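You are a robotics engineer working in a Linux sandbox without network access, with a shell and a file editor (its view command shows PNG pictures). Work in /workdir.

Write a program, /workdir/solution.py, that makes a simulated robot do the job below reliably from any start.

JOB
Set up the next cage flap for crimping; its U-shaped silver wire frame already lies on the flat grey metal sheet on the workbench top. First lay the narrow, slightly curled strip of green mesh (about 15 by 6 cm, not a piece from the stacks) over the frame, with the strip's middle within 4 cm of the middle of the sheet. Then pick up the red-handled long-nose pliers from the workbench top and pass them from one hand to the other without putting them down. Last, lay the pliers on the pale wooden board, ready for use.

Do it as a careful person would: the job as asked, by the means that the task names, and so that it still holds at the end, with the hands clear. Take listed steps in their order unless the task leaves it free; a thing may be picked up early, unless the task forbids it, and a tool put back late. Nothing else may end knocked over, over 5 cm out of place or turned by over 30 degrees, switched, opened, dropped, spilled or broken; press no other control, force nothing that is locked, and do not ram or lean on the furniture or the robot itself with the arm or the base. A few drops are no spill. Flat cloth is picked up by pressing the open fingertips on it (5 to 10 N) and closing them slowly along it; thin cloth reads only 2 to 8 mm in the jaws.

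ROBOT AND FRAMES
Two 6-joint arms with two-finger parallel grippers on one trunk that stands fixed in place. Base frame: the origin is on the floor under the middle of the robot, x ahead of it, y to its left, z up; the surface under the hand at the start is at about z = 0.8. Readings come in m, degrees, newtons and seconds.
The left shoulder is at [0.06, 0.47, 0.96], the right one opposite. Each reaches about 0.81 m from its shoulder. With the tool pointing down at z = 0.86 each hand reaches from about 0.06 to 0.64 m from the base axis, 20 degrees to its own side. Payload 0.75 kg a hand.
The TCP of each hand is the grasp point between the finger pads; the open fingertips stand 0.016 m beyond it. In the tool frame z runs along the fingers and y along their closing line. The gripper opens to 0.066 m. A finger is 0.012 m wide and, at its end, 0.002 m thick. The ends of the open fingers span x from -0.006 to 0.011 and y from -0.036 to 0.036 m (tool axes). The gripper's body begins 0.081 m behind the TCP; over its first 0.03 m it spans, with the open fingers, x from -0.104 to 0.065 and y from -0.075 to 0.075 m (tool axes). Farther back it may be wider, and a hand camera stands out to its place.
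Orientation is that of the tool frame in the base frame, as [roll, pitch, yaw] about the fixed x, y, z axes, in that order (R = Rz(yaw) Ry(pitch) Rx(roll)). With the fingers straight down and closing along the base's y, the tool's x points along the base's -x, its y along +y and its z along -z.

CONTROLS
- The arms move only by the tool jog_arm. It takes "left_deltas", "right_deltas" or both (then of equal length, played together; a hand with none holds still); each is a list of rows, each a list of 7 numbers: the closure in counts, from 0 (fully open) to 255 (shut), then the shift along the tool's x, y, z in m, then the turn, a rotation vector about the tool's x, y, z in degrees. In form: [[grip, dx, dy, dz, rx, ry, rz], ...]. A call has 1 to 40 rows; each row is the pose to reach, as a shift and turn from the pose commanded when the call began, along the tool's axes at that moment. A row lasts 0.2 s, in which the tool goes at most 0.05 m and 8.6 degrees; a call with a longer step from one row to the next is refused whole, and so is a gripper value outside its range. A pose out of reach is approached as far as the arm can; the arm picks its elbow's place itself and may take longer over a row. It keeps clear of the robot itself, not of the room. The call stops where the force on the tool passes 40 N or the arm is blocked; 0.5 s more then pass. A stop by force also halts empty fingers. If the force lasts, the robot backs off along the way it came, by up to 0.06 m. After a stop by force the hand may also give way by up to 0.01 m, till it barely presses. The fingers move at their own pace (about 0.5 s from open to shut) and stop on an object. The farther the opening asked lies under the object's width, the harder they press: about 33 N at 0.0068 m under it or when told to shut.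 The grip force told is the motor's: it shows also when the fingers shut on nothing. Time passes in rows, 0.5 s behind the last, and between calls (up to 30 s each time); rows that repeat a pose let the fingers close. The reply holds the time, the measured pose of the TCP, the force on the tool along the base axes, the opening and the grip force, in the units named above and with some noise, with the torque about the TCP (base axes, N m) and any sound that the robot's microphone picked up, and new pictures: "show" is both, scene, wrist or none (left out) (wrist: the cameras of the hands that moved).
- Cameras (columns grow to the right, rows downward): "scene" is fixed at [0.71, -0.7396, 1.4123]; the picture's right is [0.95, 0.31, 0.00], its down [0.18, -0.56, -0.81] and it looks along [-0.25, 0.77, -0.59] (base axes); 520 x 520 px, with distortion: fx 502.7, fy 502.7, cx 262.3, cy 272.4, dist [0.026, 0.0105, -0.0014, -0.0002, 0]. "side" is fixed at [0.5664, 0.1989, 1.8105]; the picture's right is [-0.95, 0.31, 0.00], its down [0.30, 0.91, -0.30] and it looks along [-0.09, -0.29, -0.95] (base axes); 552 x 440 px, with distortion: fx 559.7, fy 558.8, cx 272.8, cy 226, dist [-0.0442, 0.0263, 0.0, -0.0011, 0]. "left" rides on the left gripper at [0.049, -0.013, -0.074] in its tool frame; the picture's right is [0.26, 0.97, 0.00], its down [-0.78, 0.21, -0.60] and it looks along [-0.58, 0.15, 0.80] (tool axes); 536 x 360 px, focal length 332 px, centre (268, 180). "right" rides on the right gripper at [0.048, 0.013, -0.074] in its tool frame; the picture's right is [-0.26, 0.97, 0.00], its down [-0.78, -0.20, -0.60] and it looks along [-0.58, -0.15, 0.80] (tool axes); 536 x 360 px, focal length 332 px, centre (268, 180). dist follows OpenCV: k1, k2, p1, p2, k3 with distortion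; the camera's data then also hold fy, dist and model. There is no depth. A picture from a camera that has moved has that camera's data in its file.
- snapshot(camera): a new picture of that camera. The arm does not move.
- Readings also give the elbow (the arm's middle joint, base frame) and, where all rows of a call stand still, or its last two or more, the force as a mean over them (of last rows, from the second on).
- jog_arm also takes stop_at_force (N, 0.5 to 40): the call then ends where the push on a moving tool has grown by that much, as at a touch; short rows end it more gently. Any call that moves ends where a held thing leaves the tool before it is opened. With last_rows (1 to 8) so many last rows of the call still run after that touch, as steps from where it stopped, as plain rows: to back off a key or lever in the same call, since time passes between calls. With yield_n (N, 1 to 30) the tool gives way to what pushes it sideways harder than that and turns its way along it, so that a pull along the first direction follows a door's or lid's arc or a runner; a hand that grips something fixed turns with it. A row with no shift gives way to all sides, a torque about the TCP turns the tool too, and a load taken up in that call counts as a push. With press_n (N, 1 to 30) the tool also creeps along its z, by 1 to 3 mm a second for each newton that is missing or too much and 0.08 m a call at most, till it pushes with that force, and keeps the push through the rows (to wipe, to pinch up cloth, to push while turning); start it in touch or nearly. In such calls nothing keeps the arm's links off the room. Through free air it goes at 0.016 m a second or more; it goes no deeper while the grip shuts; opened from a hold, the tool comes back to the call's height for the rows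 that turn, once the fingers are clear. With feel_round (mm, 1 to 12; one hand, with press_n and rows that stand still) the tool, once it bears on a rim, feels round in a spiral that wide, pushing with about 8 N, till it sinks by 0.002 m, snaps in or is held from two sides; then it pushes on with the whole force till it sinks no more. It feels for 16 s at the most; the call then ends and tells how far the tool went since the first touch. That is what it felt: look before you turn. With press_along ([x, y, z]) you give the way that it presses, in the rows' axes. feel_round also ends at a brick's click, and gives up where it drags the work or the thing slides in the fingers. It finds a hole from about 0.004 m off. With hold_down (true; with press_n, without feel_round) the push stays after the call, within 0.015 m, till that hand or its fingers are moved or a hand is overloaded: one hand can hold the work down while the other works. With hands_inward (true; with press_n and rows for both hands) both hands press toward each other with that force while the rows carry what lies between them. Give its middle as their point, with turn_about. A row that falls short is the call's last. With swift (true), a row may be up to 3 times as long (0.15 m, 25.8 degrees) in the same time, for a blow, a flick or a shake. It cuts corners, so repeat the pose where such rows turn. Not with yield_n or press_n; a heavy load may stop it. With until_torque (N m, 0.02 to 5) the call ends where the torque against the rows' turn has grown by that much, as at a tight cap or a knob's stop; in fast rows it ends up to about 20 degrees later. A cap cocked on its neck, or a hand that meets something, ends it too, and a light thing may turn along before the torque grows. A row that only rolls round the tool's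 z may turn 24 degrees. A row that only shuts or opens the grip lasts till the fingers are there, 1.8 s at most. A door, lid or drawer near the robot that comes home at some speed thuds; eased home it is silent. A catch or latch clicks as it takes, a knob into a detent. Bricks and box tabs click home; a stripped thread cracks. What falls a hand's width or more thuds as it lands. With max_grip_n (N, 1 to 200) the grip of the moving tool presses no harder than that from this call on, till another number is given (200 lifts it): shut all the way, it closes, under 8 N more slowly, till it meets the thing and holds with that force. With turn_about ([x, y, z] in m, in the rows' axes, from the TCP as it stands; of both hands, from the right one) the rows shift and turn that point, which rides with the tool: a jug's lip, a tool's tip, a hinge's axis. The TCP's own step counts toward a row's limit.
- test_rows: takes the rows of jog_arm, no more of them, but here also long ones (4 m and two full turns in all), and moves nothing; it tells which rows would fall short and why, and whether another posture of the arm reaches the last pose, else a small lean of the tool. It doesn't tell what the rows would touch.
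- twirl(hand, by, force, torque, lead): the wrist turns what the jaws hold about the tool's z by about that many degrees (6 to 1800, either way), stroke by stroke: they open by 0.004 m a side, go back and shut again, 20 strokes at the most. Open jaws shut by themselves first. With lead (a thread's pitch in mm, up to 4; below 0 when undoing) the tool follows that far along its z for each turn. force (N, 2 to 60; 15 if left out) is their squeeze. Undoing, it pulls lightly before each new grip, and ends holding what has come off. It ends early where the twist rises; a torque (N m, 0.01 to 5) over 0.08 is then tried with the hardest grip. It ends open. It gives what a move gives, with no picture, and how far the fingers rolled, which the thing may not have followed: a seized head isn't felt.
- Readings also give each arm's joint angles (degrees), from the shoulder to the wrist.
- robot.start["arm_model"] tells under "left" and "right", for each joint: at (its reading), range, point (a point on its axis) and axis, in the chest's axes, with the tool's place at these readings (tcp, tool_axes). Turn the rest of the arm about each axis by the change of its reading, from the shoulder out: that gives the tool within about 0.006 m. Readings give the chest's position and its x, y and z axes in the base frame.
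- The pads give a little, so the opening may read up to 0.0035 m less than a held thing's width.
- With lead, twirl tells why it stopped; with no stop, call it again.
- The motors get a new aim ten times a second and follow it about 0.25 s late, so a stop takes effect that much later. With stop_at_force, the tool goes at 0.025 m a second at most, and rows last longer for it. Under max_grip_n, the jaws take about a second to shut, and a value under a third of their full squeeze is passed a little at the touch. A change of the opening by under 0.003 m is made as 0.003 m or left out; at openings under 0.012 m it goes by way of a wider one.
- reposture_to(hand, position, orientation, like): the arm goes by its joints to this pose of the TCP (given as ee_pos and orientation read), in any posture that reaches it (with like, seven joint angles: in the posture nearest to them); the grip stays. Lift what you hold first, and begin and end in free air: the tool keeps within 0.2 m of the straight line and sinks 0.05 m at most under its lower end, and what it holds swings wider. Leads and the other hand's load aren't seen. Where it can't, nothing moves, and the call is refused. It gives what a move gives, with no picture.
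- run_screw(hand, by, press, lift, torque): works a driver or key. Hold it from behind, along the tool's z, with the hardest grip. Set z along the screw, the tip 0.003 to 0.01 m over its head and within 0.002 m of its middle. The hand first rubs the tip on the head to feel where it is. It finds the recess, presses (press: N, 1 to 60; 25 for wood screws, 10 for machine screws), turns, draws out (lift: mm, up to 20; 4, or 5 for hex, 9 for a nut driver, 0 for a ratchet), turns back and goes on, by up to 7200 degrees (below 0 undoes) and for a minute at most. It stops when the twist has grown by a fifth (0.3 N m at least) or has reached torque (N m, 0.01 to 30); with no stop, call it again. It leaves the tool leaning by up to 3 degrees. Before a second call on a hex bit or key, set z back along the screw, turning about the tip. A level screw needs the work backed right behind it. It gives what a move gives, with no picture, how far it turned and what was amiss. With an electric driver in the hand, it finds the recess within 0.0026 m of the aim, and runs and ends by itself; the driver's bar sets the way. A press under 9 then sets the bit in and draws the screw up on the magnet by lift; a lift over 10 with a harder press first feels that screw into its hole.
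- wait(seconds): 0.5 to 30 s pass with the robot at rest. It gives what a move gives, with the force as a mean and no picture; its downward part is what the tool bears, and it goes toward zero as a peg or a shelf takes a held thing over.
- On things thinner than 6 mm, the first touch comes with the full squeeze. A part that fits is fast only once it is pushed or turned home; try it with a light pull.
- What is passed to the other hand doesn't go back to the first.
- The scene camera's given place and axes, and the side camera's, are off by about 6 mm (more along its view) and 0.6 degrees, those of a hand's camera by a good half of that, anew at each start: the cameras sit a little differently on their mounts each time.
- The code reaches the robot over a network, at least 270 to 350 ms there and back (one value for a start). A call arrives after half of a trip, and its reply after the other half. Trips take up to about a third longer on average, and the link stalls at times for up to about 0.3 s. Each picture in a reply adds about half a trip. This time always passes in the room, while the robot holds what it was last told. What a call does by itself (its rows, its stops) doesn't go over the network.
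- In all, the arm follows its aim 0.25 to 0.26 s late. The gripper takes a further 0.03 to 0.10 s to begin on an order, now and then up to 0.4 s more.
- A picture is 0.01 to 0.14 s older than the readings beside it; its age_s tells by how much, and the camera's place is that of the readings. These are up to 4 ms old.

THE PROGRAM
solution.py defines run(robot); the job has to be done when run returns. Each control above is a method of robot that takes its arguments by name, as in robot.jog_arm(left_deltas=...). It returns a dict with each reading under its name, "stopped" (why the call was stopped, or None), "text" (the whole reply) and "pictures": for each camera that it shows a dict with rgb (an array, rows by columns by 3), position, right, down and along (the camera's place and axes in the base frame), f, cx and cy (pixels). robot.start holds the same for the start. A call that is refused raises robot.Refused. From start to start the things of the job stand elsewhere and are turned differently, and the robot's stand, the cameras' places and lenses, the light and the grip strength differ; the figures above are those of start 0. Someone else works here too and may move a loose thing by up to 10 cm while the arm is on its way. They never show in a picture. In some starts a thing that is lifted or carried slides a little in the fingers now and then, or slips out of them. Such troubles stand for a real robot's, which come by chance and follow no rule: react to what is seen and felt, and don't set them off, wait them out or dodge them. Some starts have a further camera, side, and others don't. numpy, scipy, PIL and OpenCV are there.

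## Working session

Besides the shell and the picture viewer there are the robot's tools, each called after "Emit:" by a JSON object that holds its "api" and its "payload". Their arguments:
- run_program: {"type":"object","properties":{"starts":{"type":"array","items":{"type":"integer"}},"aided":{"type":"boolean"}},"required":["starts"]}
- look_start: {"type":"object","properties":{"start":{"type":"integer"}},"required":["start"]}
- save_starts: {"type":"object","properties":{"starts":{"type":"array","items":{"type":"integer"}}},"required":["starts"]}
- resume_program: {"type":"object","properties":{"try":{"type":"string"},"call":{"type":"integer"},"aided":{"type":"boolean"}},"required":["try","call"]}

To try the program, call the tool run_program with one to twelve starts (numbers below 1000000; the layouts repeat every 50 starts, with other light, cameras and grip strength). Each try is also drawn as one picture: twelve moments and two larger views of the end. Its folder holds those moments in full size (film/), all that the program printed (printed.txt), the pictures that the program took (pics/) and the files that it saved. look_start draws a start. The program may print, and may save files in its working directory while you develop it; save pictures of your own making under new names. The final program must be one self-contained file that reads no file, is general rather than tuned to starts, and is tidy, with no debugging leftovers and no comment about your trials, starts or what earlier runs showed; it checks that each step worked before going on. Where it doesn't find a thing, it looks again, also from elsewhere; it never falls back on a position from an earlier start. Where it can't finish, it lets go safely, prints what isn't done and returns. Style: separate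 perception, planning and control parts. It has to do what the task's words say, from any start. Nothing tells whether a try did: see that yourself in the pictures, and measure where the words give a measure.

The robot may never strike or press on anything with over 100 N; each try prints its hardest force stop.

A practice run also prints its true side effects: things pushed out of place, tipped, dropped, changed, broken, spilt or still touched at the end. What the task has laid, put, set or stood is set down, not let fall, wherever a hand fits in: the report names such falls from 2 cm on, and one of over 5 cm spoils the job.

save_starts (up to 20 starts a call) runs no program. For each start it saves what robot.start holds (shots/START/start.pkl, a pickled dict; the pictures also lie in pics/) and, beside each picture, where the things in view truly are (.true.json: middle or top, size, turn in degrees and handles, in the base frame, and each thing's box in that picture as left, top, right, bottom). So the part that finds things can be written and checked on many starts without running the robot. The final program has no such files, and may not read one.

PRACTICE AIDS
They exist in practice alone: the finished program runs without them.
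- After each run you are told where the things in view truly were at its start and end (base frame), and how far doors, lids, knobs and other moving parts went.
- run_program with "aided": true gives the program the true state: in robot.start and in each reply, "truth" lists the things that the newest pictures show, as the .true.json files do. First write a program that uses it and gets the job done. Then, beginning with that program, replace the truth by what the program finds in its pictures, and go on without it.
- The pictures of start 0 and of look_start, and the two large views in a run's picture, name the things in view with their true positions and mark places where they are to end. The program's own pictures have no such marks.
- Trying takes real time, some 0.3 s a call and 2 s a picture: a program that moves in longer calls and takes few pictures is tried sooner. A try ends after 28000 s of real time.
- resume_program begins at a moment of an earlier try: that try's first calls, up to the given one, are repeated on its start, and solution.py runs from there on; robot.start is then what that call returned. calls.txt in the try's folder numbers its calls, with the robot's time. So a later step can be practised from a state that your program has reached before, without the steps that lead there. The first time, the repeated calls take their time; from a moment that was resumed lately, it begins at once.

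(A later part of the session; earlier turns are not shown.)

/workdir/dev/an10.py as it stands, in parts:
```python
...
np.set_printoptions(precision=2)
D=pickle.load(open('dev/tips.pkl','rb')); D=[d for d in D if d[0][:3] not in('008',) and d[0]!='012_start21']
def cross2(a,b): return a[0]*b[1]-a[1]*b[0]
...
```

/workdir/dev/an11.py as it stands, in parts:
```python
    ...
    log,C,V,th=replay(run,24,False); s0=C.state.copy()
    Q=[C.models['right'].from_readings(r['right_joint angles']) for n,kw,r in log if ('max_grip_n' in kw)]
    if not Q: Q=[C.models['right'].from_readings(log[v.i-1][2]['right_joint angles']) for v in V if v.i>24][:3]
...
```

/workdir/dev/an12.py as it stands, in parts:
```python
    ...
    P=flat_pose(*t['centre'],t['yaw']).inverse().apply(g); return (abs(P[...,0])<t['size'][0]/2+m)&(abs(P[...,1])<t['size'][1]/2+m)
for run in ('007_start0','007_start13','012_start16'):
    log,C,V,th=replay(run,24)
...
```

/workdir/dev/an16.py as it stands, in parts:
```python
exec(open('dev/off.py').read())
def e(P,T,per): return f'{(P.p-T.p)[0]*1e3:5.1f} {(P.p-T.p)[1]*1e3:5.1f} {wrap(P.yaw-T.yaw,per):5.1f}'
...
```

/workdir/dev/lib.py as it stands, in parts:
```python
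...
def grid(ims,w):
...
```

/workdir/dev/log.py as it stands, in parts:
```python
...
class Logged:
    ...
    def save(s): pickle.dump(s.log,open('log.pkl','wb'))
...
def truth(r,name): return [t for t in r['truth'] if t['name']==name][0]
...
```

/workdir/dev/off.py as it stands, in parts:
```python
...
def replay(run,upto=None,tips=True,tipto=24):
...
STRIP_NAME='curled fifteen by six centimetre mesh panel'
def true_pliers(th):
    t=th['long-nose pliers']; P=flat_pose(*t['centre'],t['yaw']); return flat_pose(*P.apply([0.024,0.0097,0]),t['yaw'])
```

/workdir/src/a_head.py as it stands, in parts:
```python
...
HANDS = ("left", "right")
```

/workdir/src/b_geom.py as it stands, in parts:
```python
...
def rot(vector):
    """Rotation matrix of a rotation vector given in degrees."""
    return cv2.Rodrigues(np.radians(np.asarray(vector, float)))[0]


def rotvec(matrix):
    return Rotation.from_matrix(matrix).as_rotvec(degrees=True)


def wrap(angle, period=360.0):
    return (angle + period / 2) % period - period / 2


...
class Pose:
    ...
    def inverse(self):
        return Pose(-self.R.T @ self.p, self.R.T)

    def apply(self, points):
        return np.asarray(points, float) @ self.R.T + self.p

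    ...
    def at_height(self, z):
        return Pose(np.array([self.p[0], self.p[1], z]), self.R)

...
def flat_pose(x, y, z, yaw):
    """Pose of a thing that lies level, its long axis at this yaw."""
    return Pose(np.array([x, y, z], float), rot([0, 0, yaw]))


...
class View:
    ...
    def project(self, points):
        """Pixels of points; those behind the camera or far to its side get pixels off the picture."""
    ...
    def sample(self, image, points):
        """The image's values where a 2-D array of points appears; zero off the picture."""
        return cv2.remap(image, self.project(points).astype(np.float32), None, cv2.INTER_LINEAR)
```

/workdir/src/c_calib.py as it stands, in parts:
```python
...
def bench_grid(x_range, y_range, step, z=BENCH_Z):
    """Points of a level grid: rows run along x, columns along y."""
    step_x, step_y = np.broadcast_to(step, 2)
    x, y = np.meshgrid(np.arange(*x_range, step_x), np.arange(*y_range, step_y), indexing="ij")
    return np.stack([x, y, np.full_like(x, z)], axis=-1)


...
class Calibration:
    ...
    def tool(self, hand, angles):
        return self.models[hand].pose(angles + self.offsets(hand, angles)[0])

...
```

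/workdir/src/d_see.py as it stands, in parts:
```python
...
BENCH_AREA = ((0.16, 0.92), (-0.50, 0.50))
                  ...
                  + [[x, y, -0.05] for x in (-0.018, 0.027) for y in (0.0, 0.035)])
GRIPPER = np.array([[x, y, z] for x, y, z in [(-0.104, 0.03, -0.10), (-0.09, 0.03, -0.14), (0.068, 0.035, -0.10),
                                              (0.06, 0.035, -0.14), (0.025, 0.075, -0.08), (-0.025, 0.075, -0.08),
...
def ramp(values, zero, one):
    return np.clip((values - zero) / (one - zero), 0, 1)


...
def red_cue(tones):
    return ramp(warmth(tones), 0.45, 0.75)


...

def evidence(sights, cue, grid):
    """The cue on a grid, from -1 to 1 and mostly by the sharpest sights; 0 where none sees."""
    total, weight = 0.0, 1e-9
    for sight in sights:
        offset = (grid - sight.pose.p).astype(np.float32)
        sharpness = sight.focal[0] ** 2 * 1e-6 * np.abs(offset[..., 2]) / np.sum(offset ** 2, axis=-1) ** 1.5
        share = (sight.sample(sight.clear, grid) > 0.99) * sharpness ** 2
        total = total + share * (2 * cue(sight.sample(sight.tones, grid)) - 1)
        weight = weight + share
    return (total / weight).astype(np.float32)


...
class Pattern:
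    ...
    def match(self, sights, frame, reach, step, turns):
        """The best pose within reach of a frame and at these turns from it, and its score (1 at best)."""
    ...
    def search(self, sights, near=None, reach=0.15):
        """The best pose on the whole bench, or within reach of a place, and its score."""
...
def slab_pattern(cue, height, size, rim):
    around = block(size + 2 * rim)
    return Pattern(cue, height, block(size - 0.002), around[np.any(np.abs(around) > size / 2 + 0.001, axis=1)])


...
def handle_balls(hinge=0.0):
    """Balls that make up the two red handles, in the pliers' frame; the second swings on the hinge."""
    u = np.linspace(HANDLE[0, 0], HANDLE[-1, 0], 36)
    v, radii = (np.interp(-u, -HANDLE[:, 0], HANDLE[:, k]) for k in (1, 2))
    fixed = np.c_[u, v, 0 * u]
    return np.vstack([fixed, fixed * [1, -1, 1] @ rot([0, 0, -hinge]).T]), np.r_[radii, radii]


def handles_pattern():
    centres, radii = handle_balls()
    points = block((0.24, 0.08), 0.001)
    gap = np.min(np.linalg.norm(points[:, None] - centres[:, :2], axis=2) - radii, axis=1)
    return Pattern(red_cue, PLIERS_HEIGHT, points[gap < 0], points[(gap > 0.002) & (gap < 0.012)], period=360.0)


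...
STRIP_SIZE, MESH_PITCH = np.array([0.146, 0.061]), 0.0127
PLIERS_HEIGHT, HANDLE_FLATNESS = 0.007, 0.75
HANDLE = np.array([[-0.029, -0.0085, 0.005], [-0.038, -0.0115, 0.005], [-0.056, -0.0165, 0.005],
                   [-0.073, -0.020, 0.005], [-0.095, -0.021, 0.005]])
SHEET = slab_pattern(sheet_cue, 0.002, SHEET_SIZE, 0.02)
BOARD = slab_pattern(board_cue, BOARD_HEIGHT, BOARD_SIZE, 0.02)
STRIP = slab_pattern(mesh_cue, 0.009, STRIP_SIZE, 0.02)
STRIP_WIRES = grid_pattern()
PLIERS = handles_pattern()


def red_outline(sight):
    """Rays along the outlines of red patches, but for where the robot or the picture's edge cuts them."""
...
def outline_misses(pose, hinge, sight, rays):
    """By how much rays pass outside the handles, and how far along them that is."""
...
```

```bash
cd /workdir; cat > dev/an17.py <<'E'
exec(open('dev/off.py').read())
np.set_printoptions(precision=2)
groups=[]
for run in ['006_start2','007_start7','007_start13','007_start23','007_start35','015_start16','015_start21','009_start25','012_start21']:
    log,C,V,th=replay(run)
    grip=min([i for i,(n,kw,r) in enumerate(log) if 'max_grip_n' in kw]+[999]); T=true_pliers(th)
    for h in HANDS:
        G=[]
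        for v in V:
            if v.cam!=h or v.i>=grip: continue
            r=red_outline(v)
            if len(r)==0: continue
            m,d=outline_misses(T,0,v,r); r=r[m<0.012]
            if len(r)>60 and d<0.33: G.append((v,r[::max(1,len(r)//120)],d))
        if G: groups.append((run,h,T,G)); print(run,h,[(v.i,len(r),round(d,2)) for v,r,d in G])
H0=HANDLE.copy()
def setp(x):
    global HANDLE,HANDLE_FLATNESS
    HANDLE=H0.copy(); HANDLE[:,1]+=x[:5]*1e-3; HANDLE[:,2]+=x[5:10]*1e-3; HANDLE[0,0]+=x[10]*1e-3; HANDLE[-1,0]+=x[11]*1e-3; HANDLE_FLATNESS=0.75+x[12]*0.05
nv=sum(len(g[3]) for g in groups)
def res(x):
    setp(x); out=[x[:13]/5]; k=13+4*len(groups)
    for j,(run,h,T,G) in enumerate(groups):
        a=x[13+4*j:17+4*j]; out.append(a/[5,1.0,1,1])
        for v,r,d in G:
            b=x[k:k+3];k+=3; out.append(b/0.6)
            P=Pose(T.p+(a[:3]+b)*1e-3,rot([0,0,a[3]])@T.R); m,d=outline_misses(P,0,v,r)
            e=m/np.hypot(0.0003,d/332); out.append(0.5*np.sign(e)*np.sqrt(np.log1p(e*e)))
    return np.concatenate(out)
s=least_squares(res,np.zeros(13+4*len(groups)+3*nv),max_nfev=25); setp(s.x)
print(HANDLE*1e3,HANDLE_FLATNESS,s.cost)
for j,g in enumerate(groups): print(g[0],g[1],round(g[2].yaw),s.x[13+4*j:17+4*j])
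E
time python3 dev/an17.py
```

```text
006_start2 left [(10, 162, np.float64(0.29))]
006_start2 right [(24, 160, np.float64(0.26))]
007_start7 left [(10, 131, np.float64(0.31))]
007_start7 right [(24, 127, np.float64(0.31))]
007_start23 right [(24, 221, np.float64(0.32))]
007_start35 left [(10, 216, np.float64(0.32))]
007_start35 right [(27, 83, np.float64(0.29))]
015_start16 left [(10, 161, np.float64(0.29))]
015_start16 right [(24, 138, np.float64(0.28)), (27, 121, np.float64(0.2)), (33, 144, np.float64(0.12)), (35, 215, np.float64(0.11))]
015_start21 left [(10, 210, np.float64(0.27))]
015_start21 right [(20, 179, np.float64(0.29)), (27, 130, np.float64(0.22)), (36, 135, np.float64(0.13)), (38, 121, np.float64(0.12))]
009_start25 right [(24, 184, np.float64(0.24))]
012_start21 left [(10, 195, np.float64(0.27))]
012_start21 right [(20, 178, np.float64(0.29)), (31, 130, np.float64(0.12)), (33, 130, np.float64(0.11))]
[[-30.68 -11.83   5.32]
 [-38.   -14.32   4.46]
 [-56.   -18.84   5.01]
 [-73.   -20.71   4.93]
 [-95.54 -20.26   4.12]] 0.7188253805651136 297.16766654247493
006_start2 left 68 [-3.74 -0.04 -0.09 -0.53]
006_start2 right 68 [-2.89  0.95  0.84 -0.15]
007_start7 left 99 [ 5.89 -0.48  0.59  0.19]
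007_start7 right 99 [-5.32 -0.33 -0.31 -0.19]
007_start23 right -172 [ 3.61 -0.12 -0.25  0.26]
007_start35 left 172 [-0.01 -0.87  0.48 -0.19]
007_start35 right 172 [ 2.88 -0.47 -0.29 -0.42]
015_start16 left -135 [ 3.5  -0.28  0.45  0.32]
015_start16 right -135 [ 4.46 -0.4   1.44  0.56]
015_start21 left 25 [-7.19 -0.6   0.47 -0.22]
015_start21 right 25 [-6.88  0.86  0.41  0.01]
009_start25 right 163 [-8.52  0.04 -0.47 -0.16]
012_start21 left 25 [-7.69 -0.28  0.14 -0.42]
012_start21 right 25 [-6.01  1.31  0.97  0.53]
real	0m31.645s
user	0m36.241s
sys	0m1.246s
```

```bash
cd /workdir; python3 - <<'E'
s=open('src/d_see.py').read()
a=s.index('PLIERS_HEIGHT, HANDLE_FLATNESS'); b=s.index('SHEET = slab')
s=s[:a]+'''PLIERS_HEIGHT, HANDLE_FLATNESS = 0.007, 0.72
HANDLE = np.array([[-0.0307, -0.0118, 0.0053], [-0.038, -0.0143, 0.0045], [-0.056, -0.0188, 0.0050],
                   [-0.073, -0.0207, 0.0049], [-0.0955, -0.0203, 0.0042]])
HANDLES_MIDDLE = np.array([-0.06, 0.0, 0.0])
'''+s[b:]
s+='''

def redness(pose, hinge, sights):
    """Of the handles' points that these sights should show, the share that is red."""
    points = pose.apply(handle_balls(hinge)[0])[None]
    seen = np.array([sight.sample(sight.clear, points)[0] > 0.99 for sight in sights])
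    red = np.array([red_cue(sight.sample(sight.tones, points))[0] > 0.5 for sight in sights])
    return (seen & red).sum() / max(seen.sum(), 20)


def fit_pliers(sights, guess, shift_spread, turn_spread):
    """The pliers' pose from the handles' outlines, near a guess with this spread; None if they aren't there."""
    spread = np.r_[np.broadcast_to(shift_spread, 3), np.broadcast_to(turn_spread, 3), 2.0]
    outlines = [(sight, red_outline(sight)) for sight in sights]
    middle = guess.apply(HANDLES_MIDDLE)

    def unpack(state):
        change = state * spread
        turn = rot(change[3:6])
        return Pose(middle + change[:3] + turn @ (guess.p - middle), turn @ guess.R), change[6]

    def residuals(state, chosen, slack):
        parts = [state]
        for sight, rays in chosen:
            misses, distance = outline_misses(*unpack(state), sight, rays)
            misses = misses / np.hypot(slack, distance / sight.focal[0])
            parts.append(0.5 * np.sign(misses) * np.sqrt(np.log1p(misses ** 2)))
        return np.concatenate(parts)

    state = np.zeros(7)
    for slack, gate in ((0.006, 0.03), (0.002, 0.012), (0.0004, 0.005)):
        near = [(sight, rays[outline_misses(*unpack(state), sight, rays)[0] < gate]) for sight, rays in outlines]
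        chosen = [(sight, rays[::len(rays) // 150 + 1]) for sight, rays in near if len(rays) > 20]
        state = least_squares(residuals, state, args=(chosen, slack), max_nfev=20).x
    pose, hinge = unpack(state)
    return pose if redness(pose, hinge, sights) > 0.7 else None
'''
open('src/d_see.py','w').write(s)
E
cat > dev/an18.py <<'E'
exec(open('dev/off.py').read())
def full(t):
    return t
rng=np.random.default_rng(0); ims=[]
def draw(v,P):
    im=v.rgb.copy(); c,r=handle_balls()
    if P is not None:
        for p in v.project(P.apply(np.vstack([c[::3],[[0,0,0],[0.052,0,0]]]))): cv2.circle(im,tuple(int(x) for x in p),2,(0,255,0),-1)
    cv2.putText(im,f'{v.i} {v.cam}',(5,18),0,0.6,(255,255,0),2); return im[:260]
for run in sys.argv[1:]:
    log,C,V,th=replay(run,40); D={v.i:v for v in V if v.cam in HANDS}; print(sorted(D))
    tr=[(v.i,v.truth['long-nose pliers']) for v in V if v.i>0 and 'long-nose pliers' in v.truth]
    for ids in eval(open('dev/ids.txt').read())[run]:
        t=min(tr,key=lambda k:abs(k[0]-ids[-1]))[1] if ids[0]>39 else th['long-nose pliers']; T=true_pliers({'long-nose pliers':t}); o=[]; t0=time.time()
        air=ids[0]>39
        for k in range(4):
            g=Pose(T.p+rng.normal(size=3)*([0.005,0.005,0.005*air]),rot(rng.normal(size=3)*[3*air,3*air,3])@T.R)
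            P=fit_pliers([D[i] for i in ids],g,0.008 if air else (0.01,0.01,0.001),4 if air else (1,1,8))
            o.append('None' if P is None else f'{(P.apply(HANDLES_MIDDLE)-T.apply(HANDLES_MIDDLE))*1e3}{rotvec(T.R.T@P.R)}')
        print(ids,t.get('tilt'),*o,round((time.time()-t0)/4,2)); ims.append(draw(D[ids[-1]],P))
lib.save('m1.png',lib.grid(ims,3))
E
echo "{'015_start21':[[27],[27,34],[27,36],[36],[43],[48],[51],[51,58],[51,62],[51,62,64],[75],[81]]}" > dev/ids.txt; python3 dev/an18.py 015_start21
```

```text
[0, 3, 6, 8, 10, 12, 14, 18, 20, 22, 24, 27, 34, 36, 38, 40, 43, 48, 51, 58, 62, 64, 69, 74, 75, 81, 87]
[27] 0 [-7.2  1.5  0.5][-0.1 -0.5  0.1] [-7.1  1.6  0.5][-0.1 -0.5  0.1] [-7.3  1.5  0.6][-0.1 -0.5  0. ] [-7.2  1.6  0.5][-0.1 -0.5  0.1] 0.04
[27, 34] 0 [-7.2  1.5  0.5][-0.1 -0.5  0.1] [-7.2  1.5  0.5][-0.1 -0.5  0.1] [-7.2  1.5  0.5][-0.1 -0.5  0.1] [-7.1  1.6  0.5][-0.1 -0.5  0.1] 0.04
[27, 36] 0 [-6.9  0.7  0. ][-0.8 -0.1 -0. ] [-7.   0.7  0.1][-0.9 -0.  -0.1] [-7.   0.7  0.1][-0.8 -0.  -0.1] [-6.9  0.7  0. ][-0.8 -0.1 -0. ] 0.09
[36] 0 [-8.4 -0.5  0.3][-0.2  0.1 -0.6] [-8.2 -0.4  0.3][-0.3  0.1 -0.5] [-8.6 -0.6  0.4][-0.2  0.1 -0.6] [-8.4 -0.5  0.3][-0.2  0.1 -0.6] 0.06
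[43] 0 None None None None 0.06
[48] 1 [-9.2  0.2  1.2][2.4 2.5 4.1] [-9.8  0.3  0.9][2.6 3.1 4.9] [-9.5  1.5  0.7][2.8 2.2 4.9] [-9.8  1.   1.1][2.5 2.1 4.2] 0.06
[51] 1 [-7.4 -5.7 -4.5][-2.   1.2  0.4] [-9.3 -2.  -3. ][-1.4  1.7 -2.1] [-8.5 -3.9 -3.9][-0.9  3.  -1.5] [-10.1   1.   -0.9][-1.6  0.9 -1.9] 0.05
[51, 58] 1 None [-9.3 -0.8 -1.7][-3.   0.9 -0.1] [-9.1 -1.  -2.2][-1.3  0.5  0.2] [-10.7   3.5   0.6][-4.5  1.1 -1.2] 0.1
[51, 62] 1 [-9.9  3.9  0.2][-0.7 -0.5 -0.1] [-9.8  3.9  1. ][-1.5  0.8  0.2] [-9.2  2.7  0.5][-0.3  1.1  0.8] [-9.9  4.5  0.5][ 0.1 -0.3  0.3] 0.1
[51, 62, 64] 3 [-11.1   0.6  -2.9][ 4.6 -1.3 -2.4] [-10.9   1.1  -2.5][ 6.5 -0.3 -1.8] [-10.3  -0.6  -1.1][ 4.   2.6 -1.4] [-12.2   3.9   3.1][-5.9  4.3 -2.3] 0.15
[75] 5 [-9.  10.4  1.2][3.8 1.8 0.8] [-11.2  14.9   4.2][0.4 2.9 0.1] [-8.6  7.   0.9][-1.   0.5 -0.6] [-11.3  14.5   4.1][-1.7  2.2  0.1] 0.05
[81] 9 [1.2 9.  3.4][-2.2 -1.7 -0.4] [ 7.9 11.1  3.8][-1.3 -4.  -2.5] [-0.6  6.5  2.1][ 0.5 -0.9  0.1] None 0.06
```

View /workdir/m1.png

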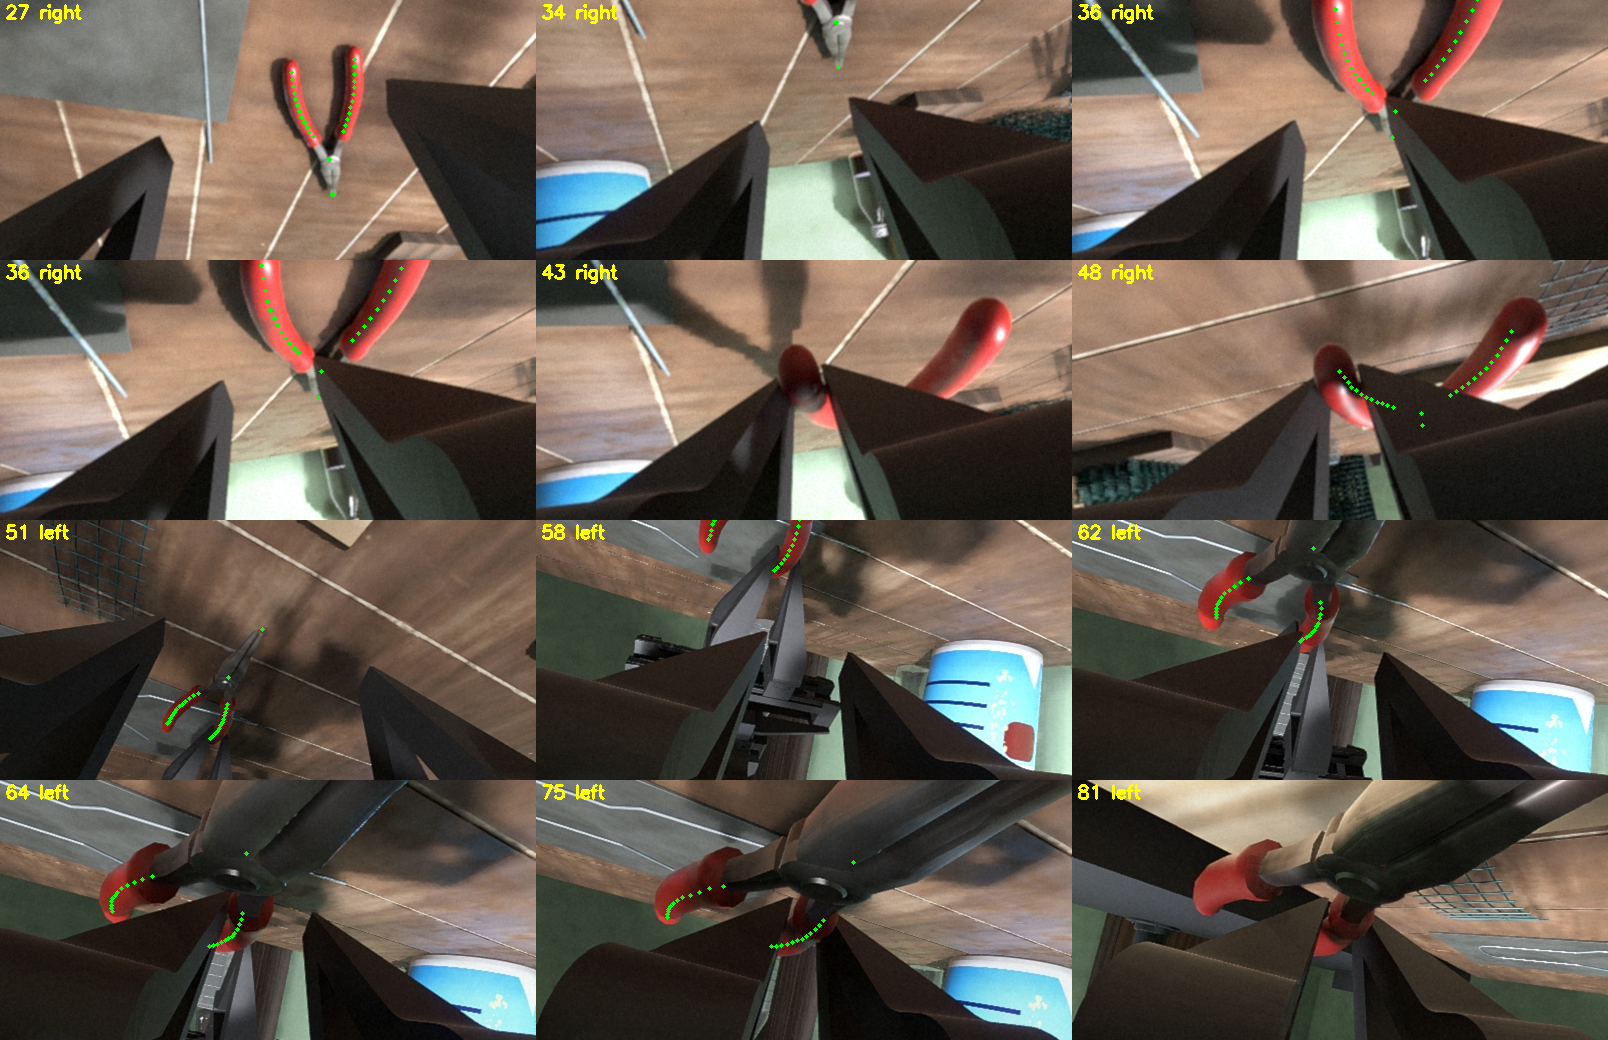

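```bash
cd /workdir; python3 - <<'E'
s=open('src/d_see.py').read()
s=s.replace("(0.068, 0.035, -0.10)","(0.077, 0.035, -0.10)")
s=s.replace('''def evidence(''','''def silver_cue(tones):
    """Thin lines that are brighter than what lies round them and, unlike the seams, not warm."""
    brighter = cv2.morphologyEx(tones[..., 2], cv2.MORPH_TOPHAT, np.ones((5, 5), np.uint8))
    return ramp(brighter, 0.1, 0.3) * ramp(tones[..., 0] - tones[..., 2], 0.15, 0.05)


def evidence(''')
s=s.replace('''PLIERS = handles_pattern()
''','''PLIERS = handles_pattern()
COVERED_WIRE = slab_pattern(silver_cue, 0.003, STRIP_SIZE - 0.006, 0.004)
''')
open('src/d_see.py','w').write(s)
E
cat > dev/an19.py <<'E'
exec(open('dev/off.py').read())
out=[]
for run in sys.argv[1:]:
    log,C,V,th=replay(run,24)
    V=[v for v in V if v.i<=24]
    g=bench_grid(*BENCH_AREA,0.0015,0.803)
    w=evidence(V,wood_cue,g); s=evidence(V,silver_cue,g)
    im=np.zeros(w.shape+(3,),np.uint8); im[...,2]=(1-w)*100; im[...,0]=255*(cv2.blur(w,(11,11))<0.0); im[...,1]=255*(s>-0.5)
    out.append(im[::-1,::-1])
lib.save('m1.png',cv2.resize(lib.grid(out,3),None,fx=0.75,fy=0.75,interpolation=cv2.INTER_AREA))
for run in('008_start8','008_start13'):
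    log,C,V,th=replay(run,40)
    for v in V:
        if v.i>24 and v.cam=='right':
            t=v.truth.get(STRIP_NAME)
            if not t: continue
            T=flat_pose(*t['centre'][:2],t['centre'][2]+0.0063,t['yaw']); t0=time.time()
            P,s=STRIP.search([v],T.p,0.12); t1=time.time()
            Q,s2=STRIP_WIRES.match([v],P.at_height(T.p[2]),(0.015,0.015),0.001,np.arange(-5,5.1,1))
            Q2,s3=STRIP_WIRES.match([v],Q,(0.004,0.004),0.0007,np.arange(-1.5,1.6,0.5))
            f=lambda P:f'{(T.inverse()@P).p[:2]*1e3} {wrap(P.yaw-T.yaw,180):.1f}'
            print(run,v.i,round(v.tool.p[2],3),t['tilt'],f(P),round(s,2),'|',f(Q),round(s2,2),'|',f(Q2),round(s3,2),round(t1-t0,1),round(time.time()-t1,1))
E
python3 dev/an19.py 007_start13 007_start7 007_start23 007_start35 007_start0 009_start25
```

```text
008_start8 30 0.949 0 [5.9 0.9] 1.5 0.85 | [ 4.  -0.1] 0.5 0.3 | [ 4.  -0.1] 0.0 0.25 0.1 0.0
008_start8 33 0.878 0 [4.4 0.7] 1.5 0.74 | [ 2.5 -0.3] -0.5 0.38 | [ 3.2 -0.4] 0.0 0.4 0.1 0.0
008_start8 35 0.839 0 [7.2 2.5] 1.5 0.55 | [3.2 0.4] -0.5 0.33 | [3.9 0.3] 0.0 0.39 0.1 0.0
008_start8 37 0.827 29 [-36.2   7.9] -6.0 0.61 | [-37.7  13.1] -1.0 0.07 | [-38.4  13.1] -0.5 0.07 0.1 0.0
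008_start8 39 0.815 91 [-19.9 -17.8] 49.5 0.15 | [-19.  -29.1] 54.5 0.04 | [-19.4 -29.7] 56.0 0.04 0.1 0.0
008_start8 41 0.867 90 [-13.7   7.7] 40.5 0.25 | [1.5 2.3] 45.5 0.01 | [-0.4 -1.7] 47.0 0.01 0.1 0.0
008_start8 47 0.858 90 [-25.5  -3.9] 46.5 0.17 | [-24.9 -25.1] 50.5 0.04 | [-24.7 -27.1] 52.0 0.04 0.1 0.0
008_start8 49 0.824 90 [-37.5  12.7] -88.5 0.13 | [-22.7  18.1] -84.5 0.03 | [-18.5  18.5] -83.0 0.04 0.1 0.0
008_start8 51 0.823 132 [-39.3 -10. ] -0.5 0.54 | [-30.4 -25.1] -3.5 0.05 | [-30.4 -24.4] -3.5 0.05 0.1 0.0
008_start8 53 0.919 178 [-7.5 -0.6] 0.5 0.54 | [-6.5 -0.6] 0.5 0.14 | [-6.5 -0.6] 0.5 0.12 0.1 0.0
008_start13 26 0.945 0 [ 5.7 -2. ] 1.0 0.83 | [ 3.7 -3.1] 0.0 0.24 | [ 3.7 -3.1] 0.0 0.18 0.1 0.0
008_start13 29 0.876 0 [ 4.3 -1.2] 1.0 0.7 | [ 3.3 -2.3] 0.0 0.33 | [ 3.3 -2.3] 0.0 0.31 0.1 0.0
008_start13 33 0.837 0 [ 4.3 -1.2] 1.0 0.53 | [ 3.3 -2.3] 0.0 0.31 | [ 3.3 -2.3] 0.0 0.32 0.1 0.0
008_start13 35 0.818 0 [ 6.2 -0.2] 2.0 0.51 | [ 2.3 -2.4] 0.0 0.25 | [ 3.  -2.4] 0.5 0.29 0.1 0.0
008_start13 37 0.817 0 [ 5.8 -1.3] 1.0 0.5 | [ 1.9 -3.3] 0.0 0.23 | [ 1.9 -3.3] -0.5 0.27 0.1 0.0
008_start13 39 0.867 0 [-95.6 -18.9] -87.0 0.41 | [-97.8 -34.1] 88.0 0.0 | [-98.5 -33.4] 89.5 0.01 0.1 0.0
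008_start13 47 0.858 0 [-40.7  18.1] -0.5 0.49 | [-35.8   9.1] 2.5 0.1 | [-36.5   9. ] 2.0 0.14 0.1 0.0
008_start13 49 0.822 0 [-0.9  1.9] 1.5 0.5 | [ 3.2 -2. ] 0.5 0.25 | [ 2.5 -2.7] -0.5 0.24 0.1 0.0
008_start13 51 0.822 1 [3.9 0.2] 1.5 0.51 | [-9.  -2.1] -0.5 0.27 | [-9.  -2.1] -0.5 0.17 0.1 0.0
008_start13 53 0.92 1 [ 1.4 -0.5] 1.5 0.57 | [ 3.5 -3.5] -1.5 0.19 | [ 3.5 -2.8] -0.5 0.17 0.1 0.0
```

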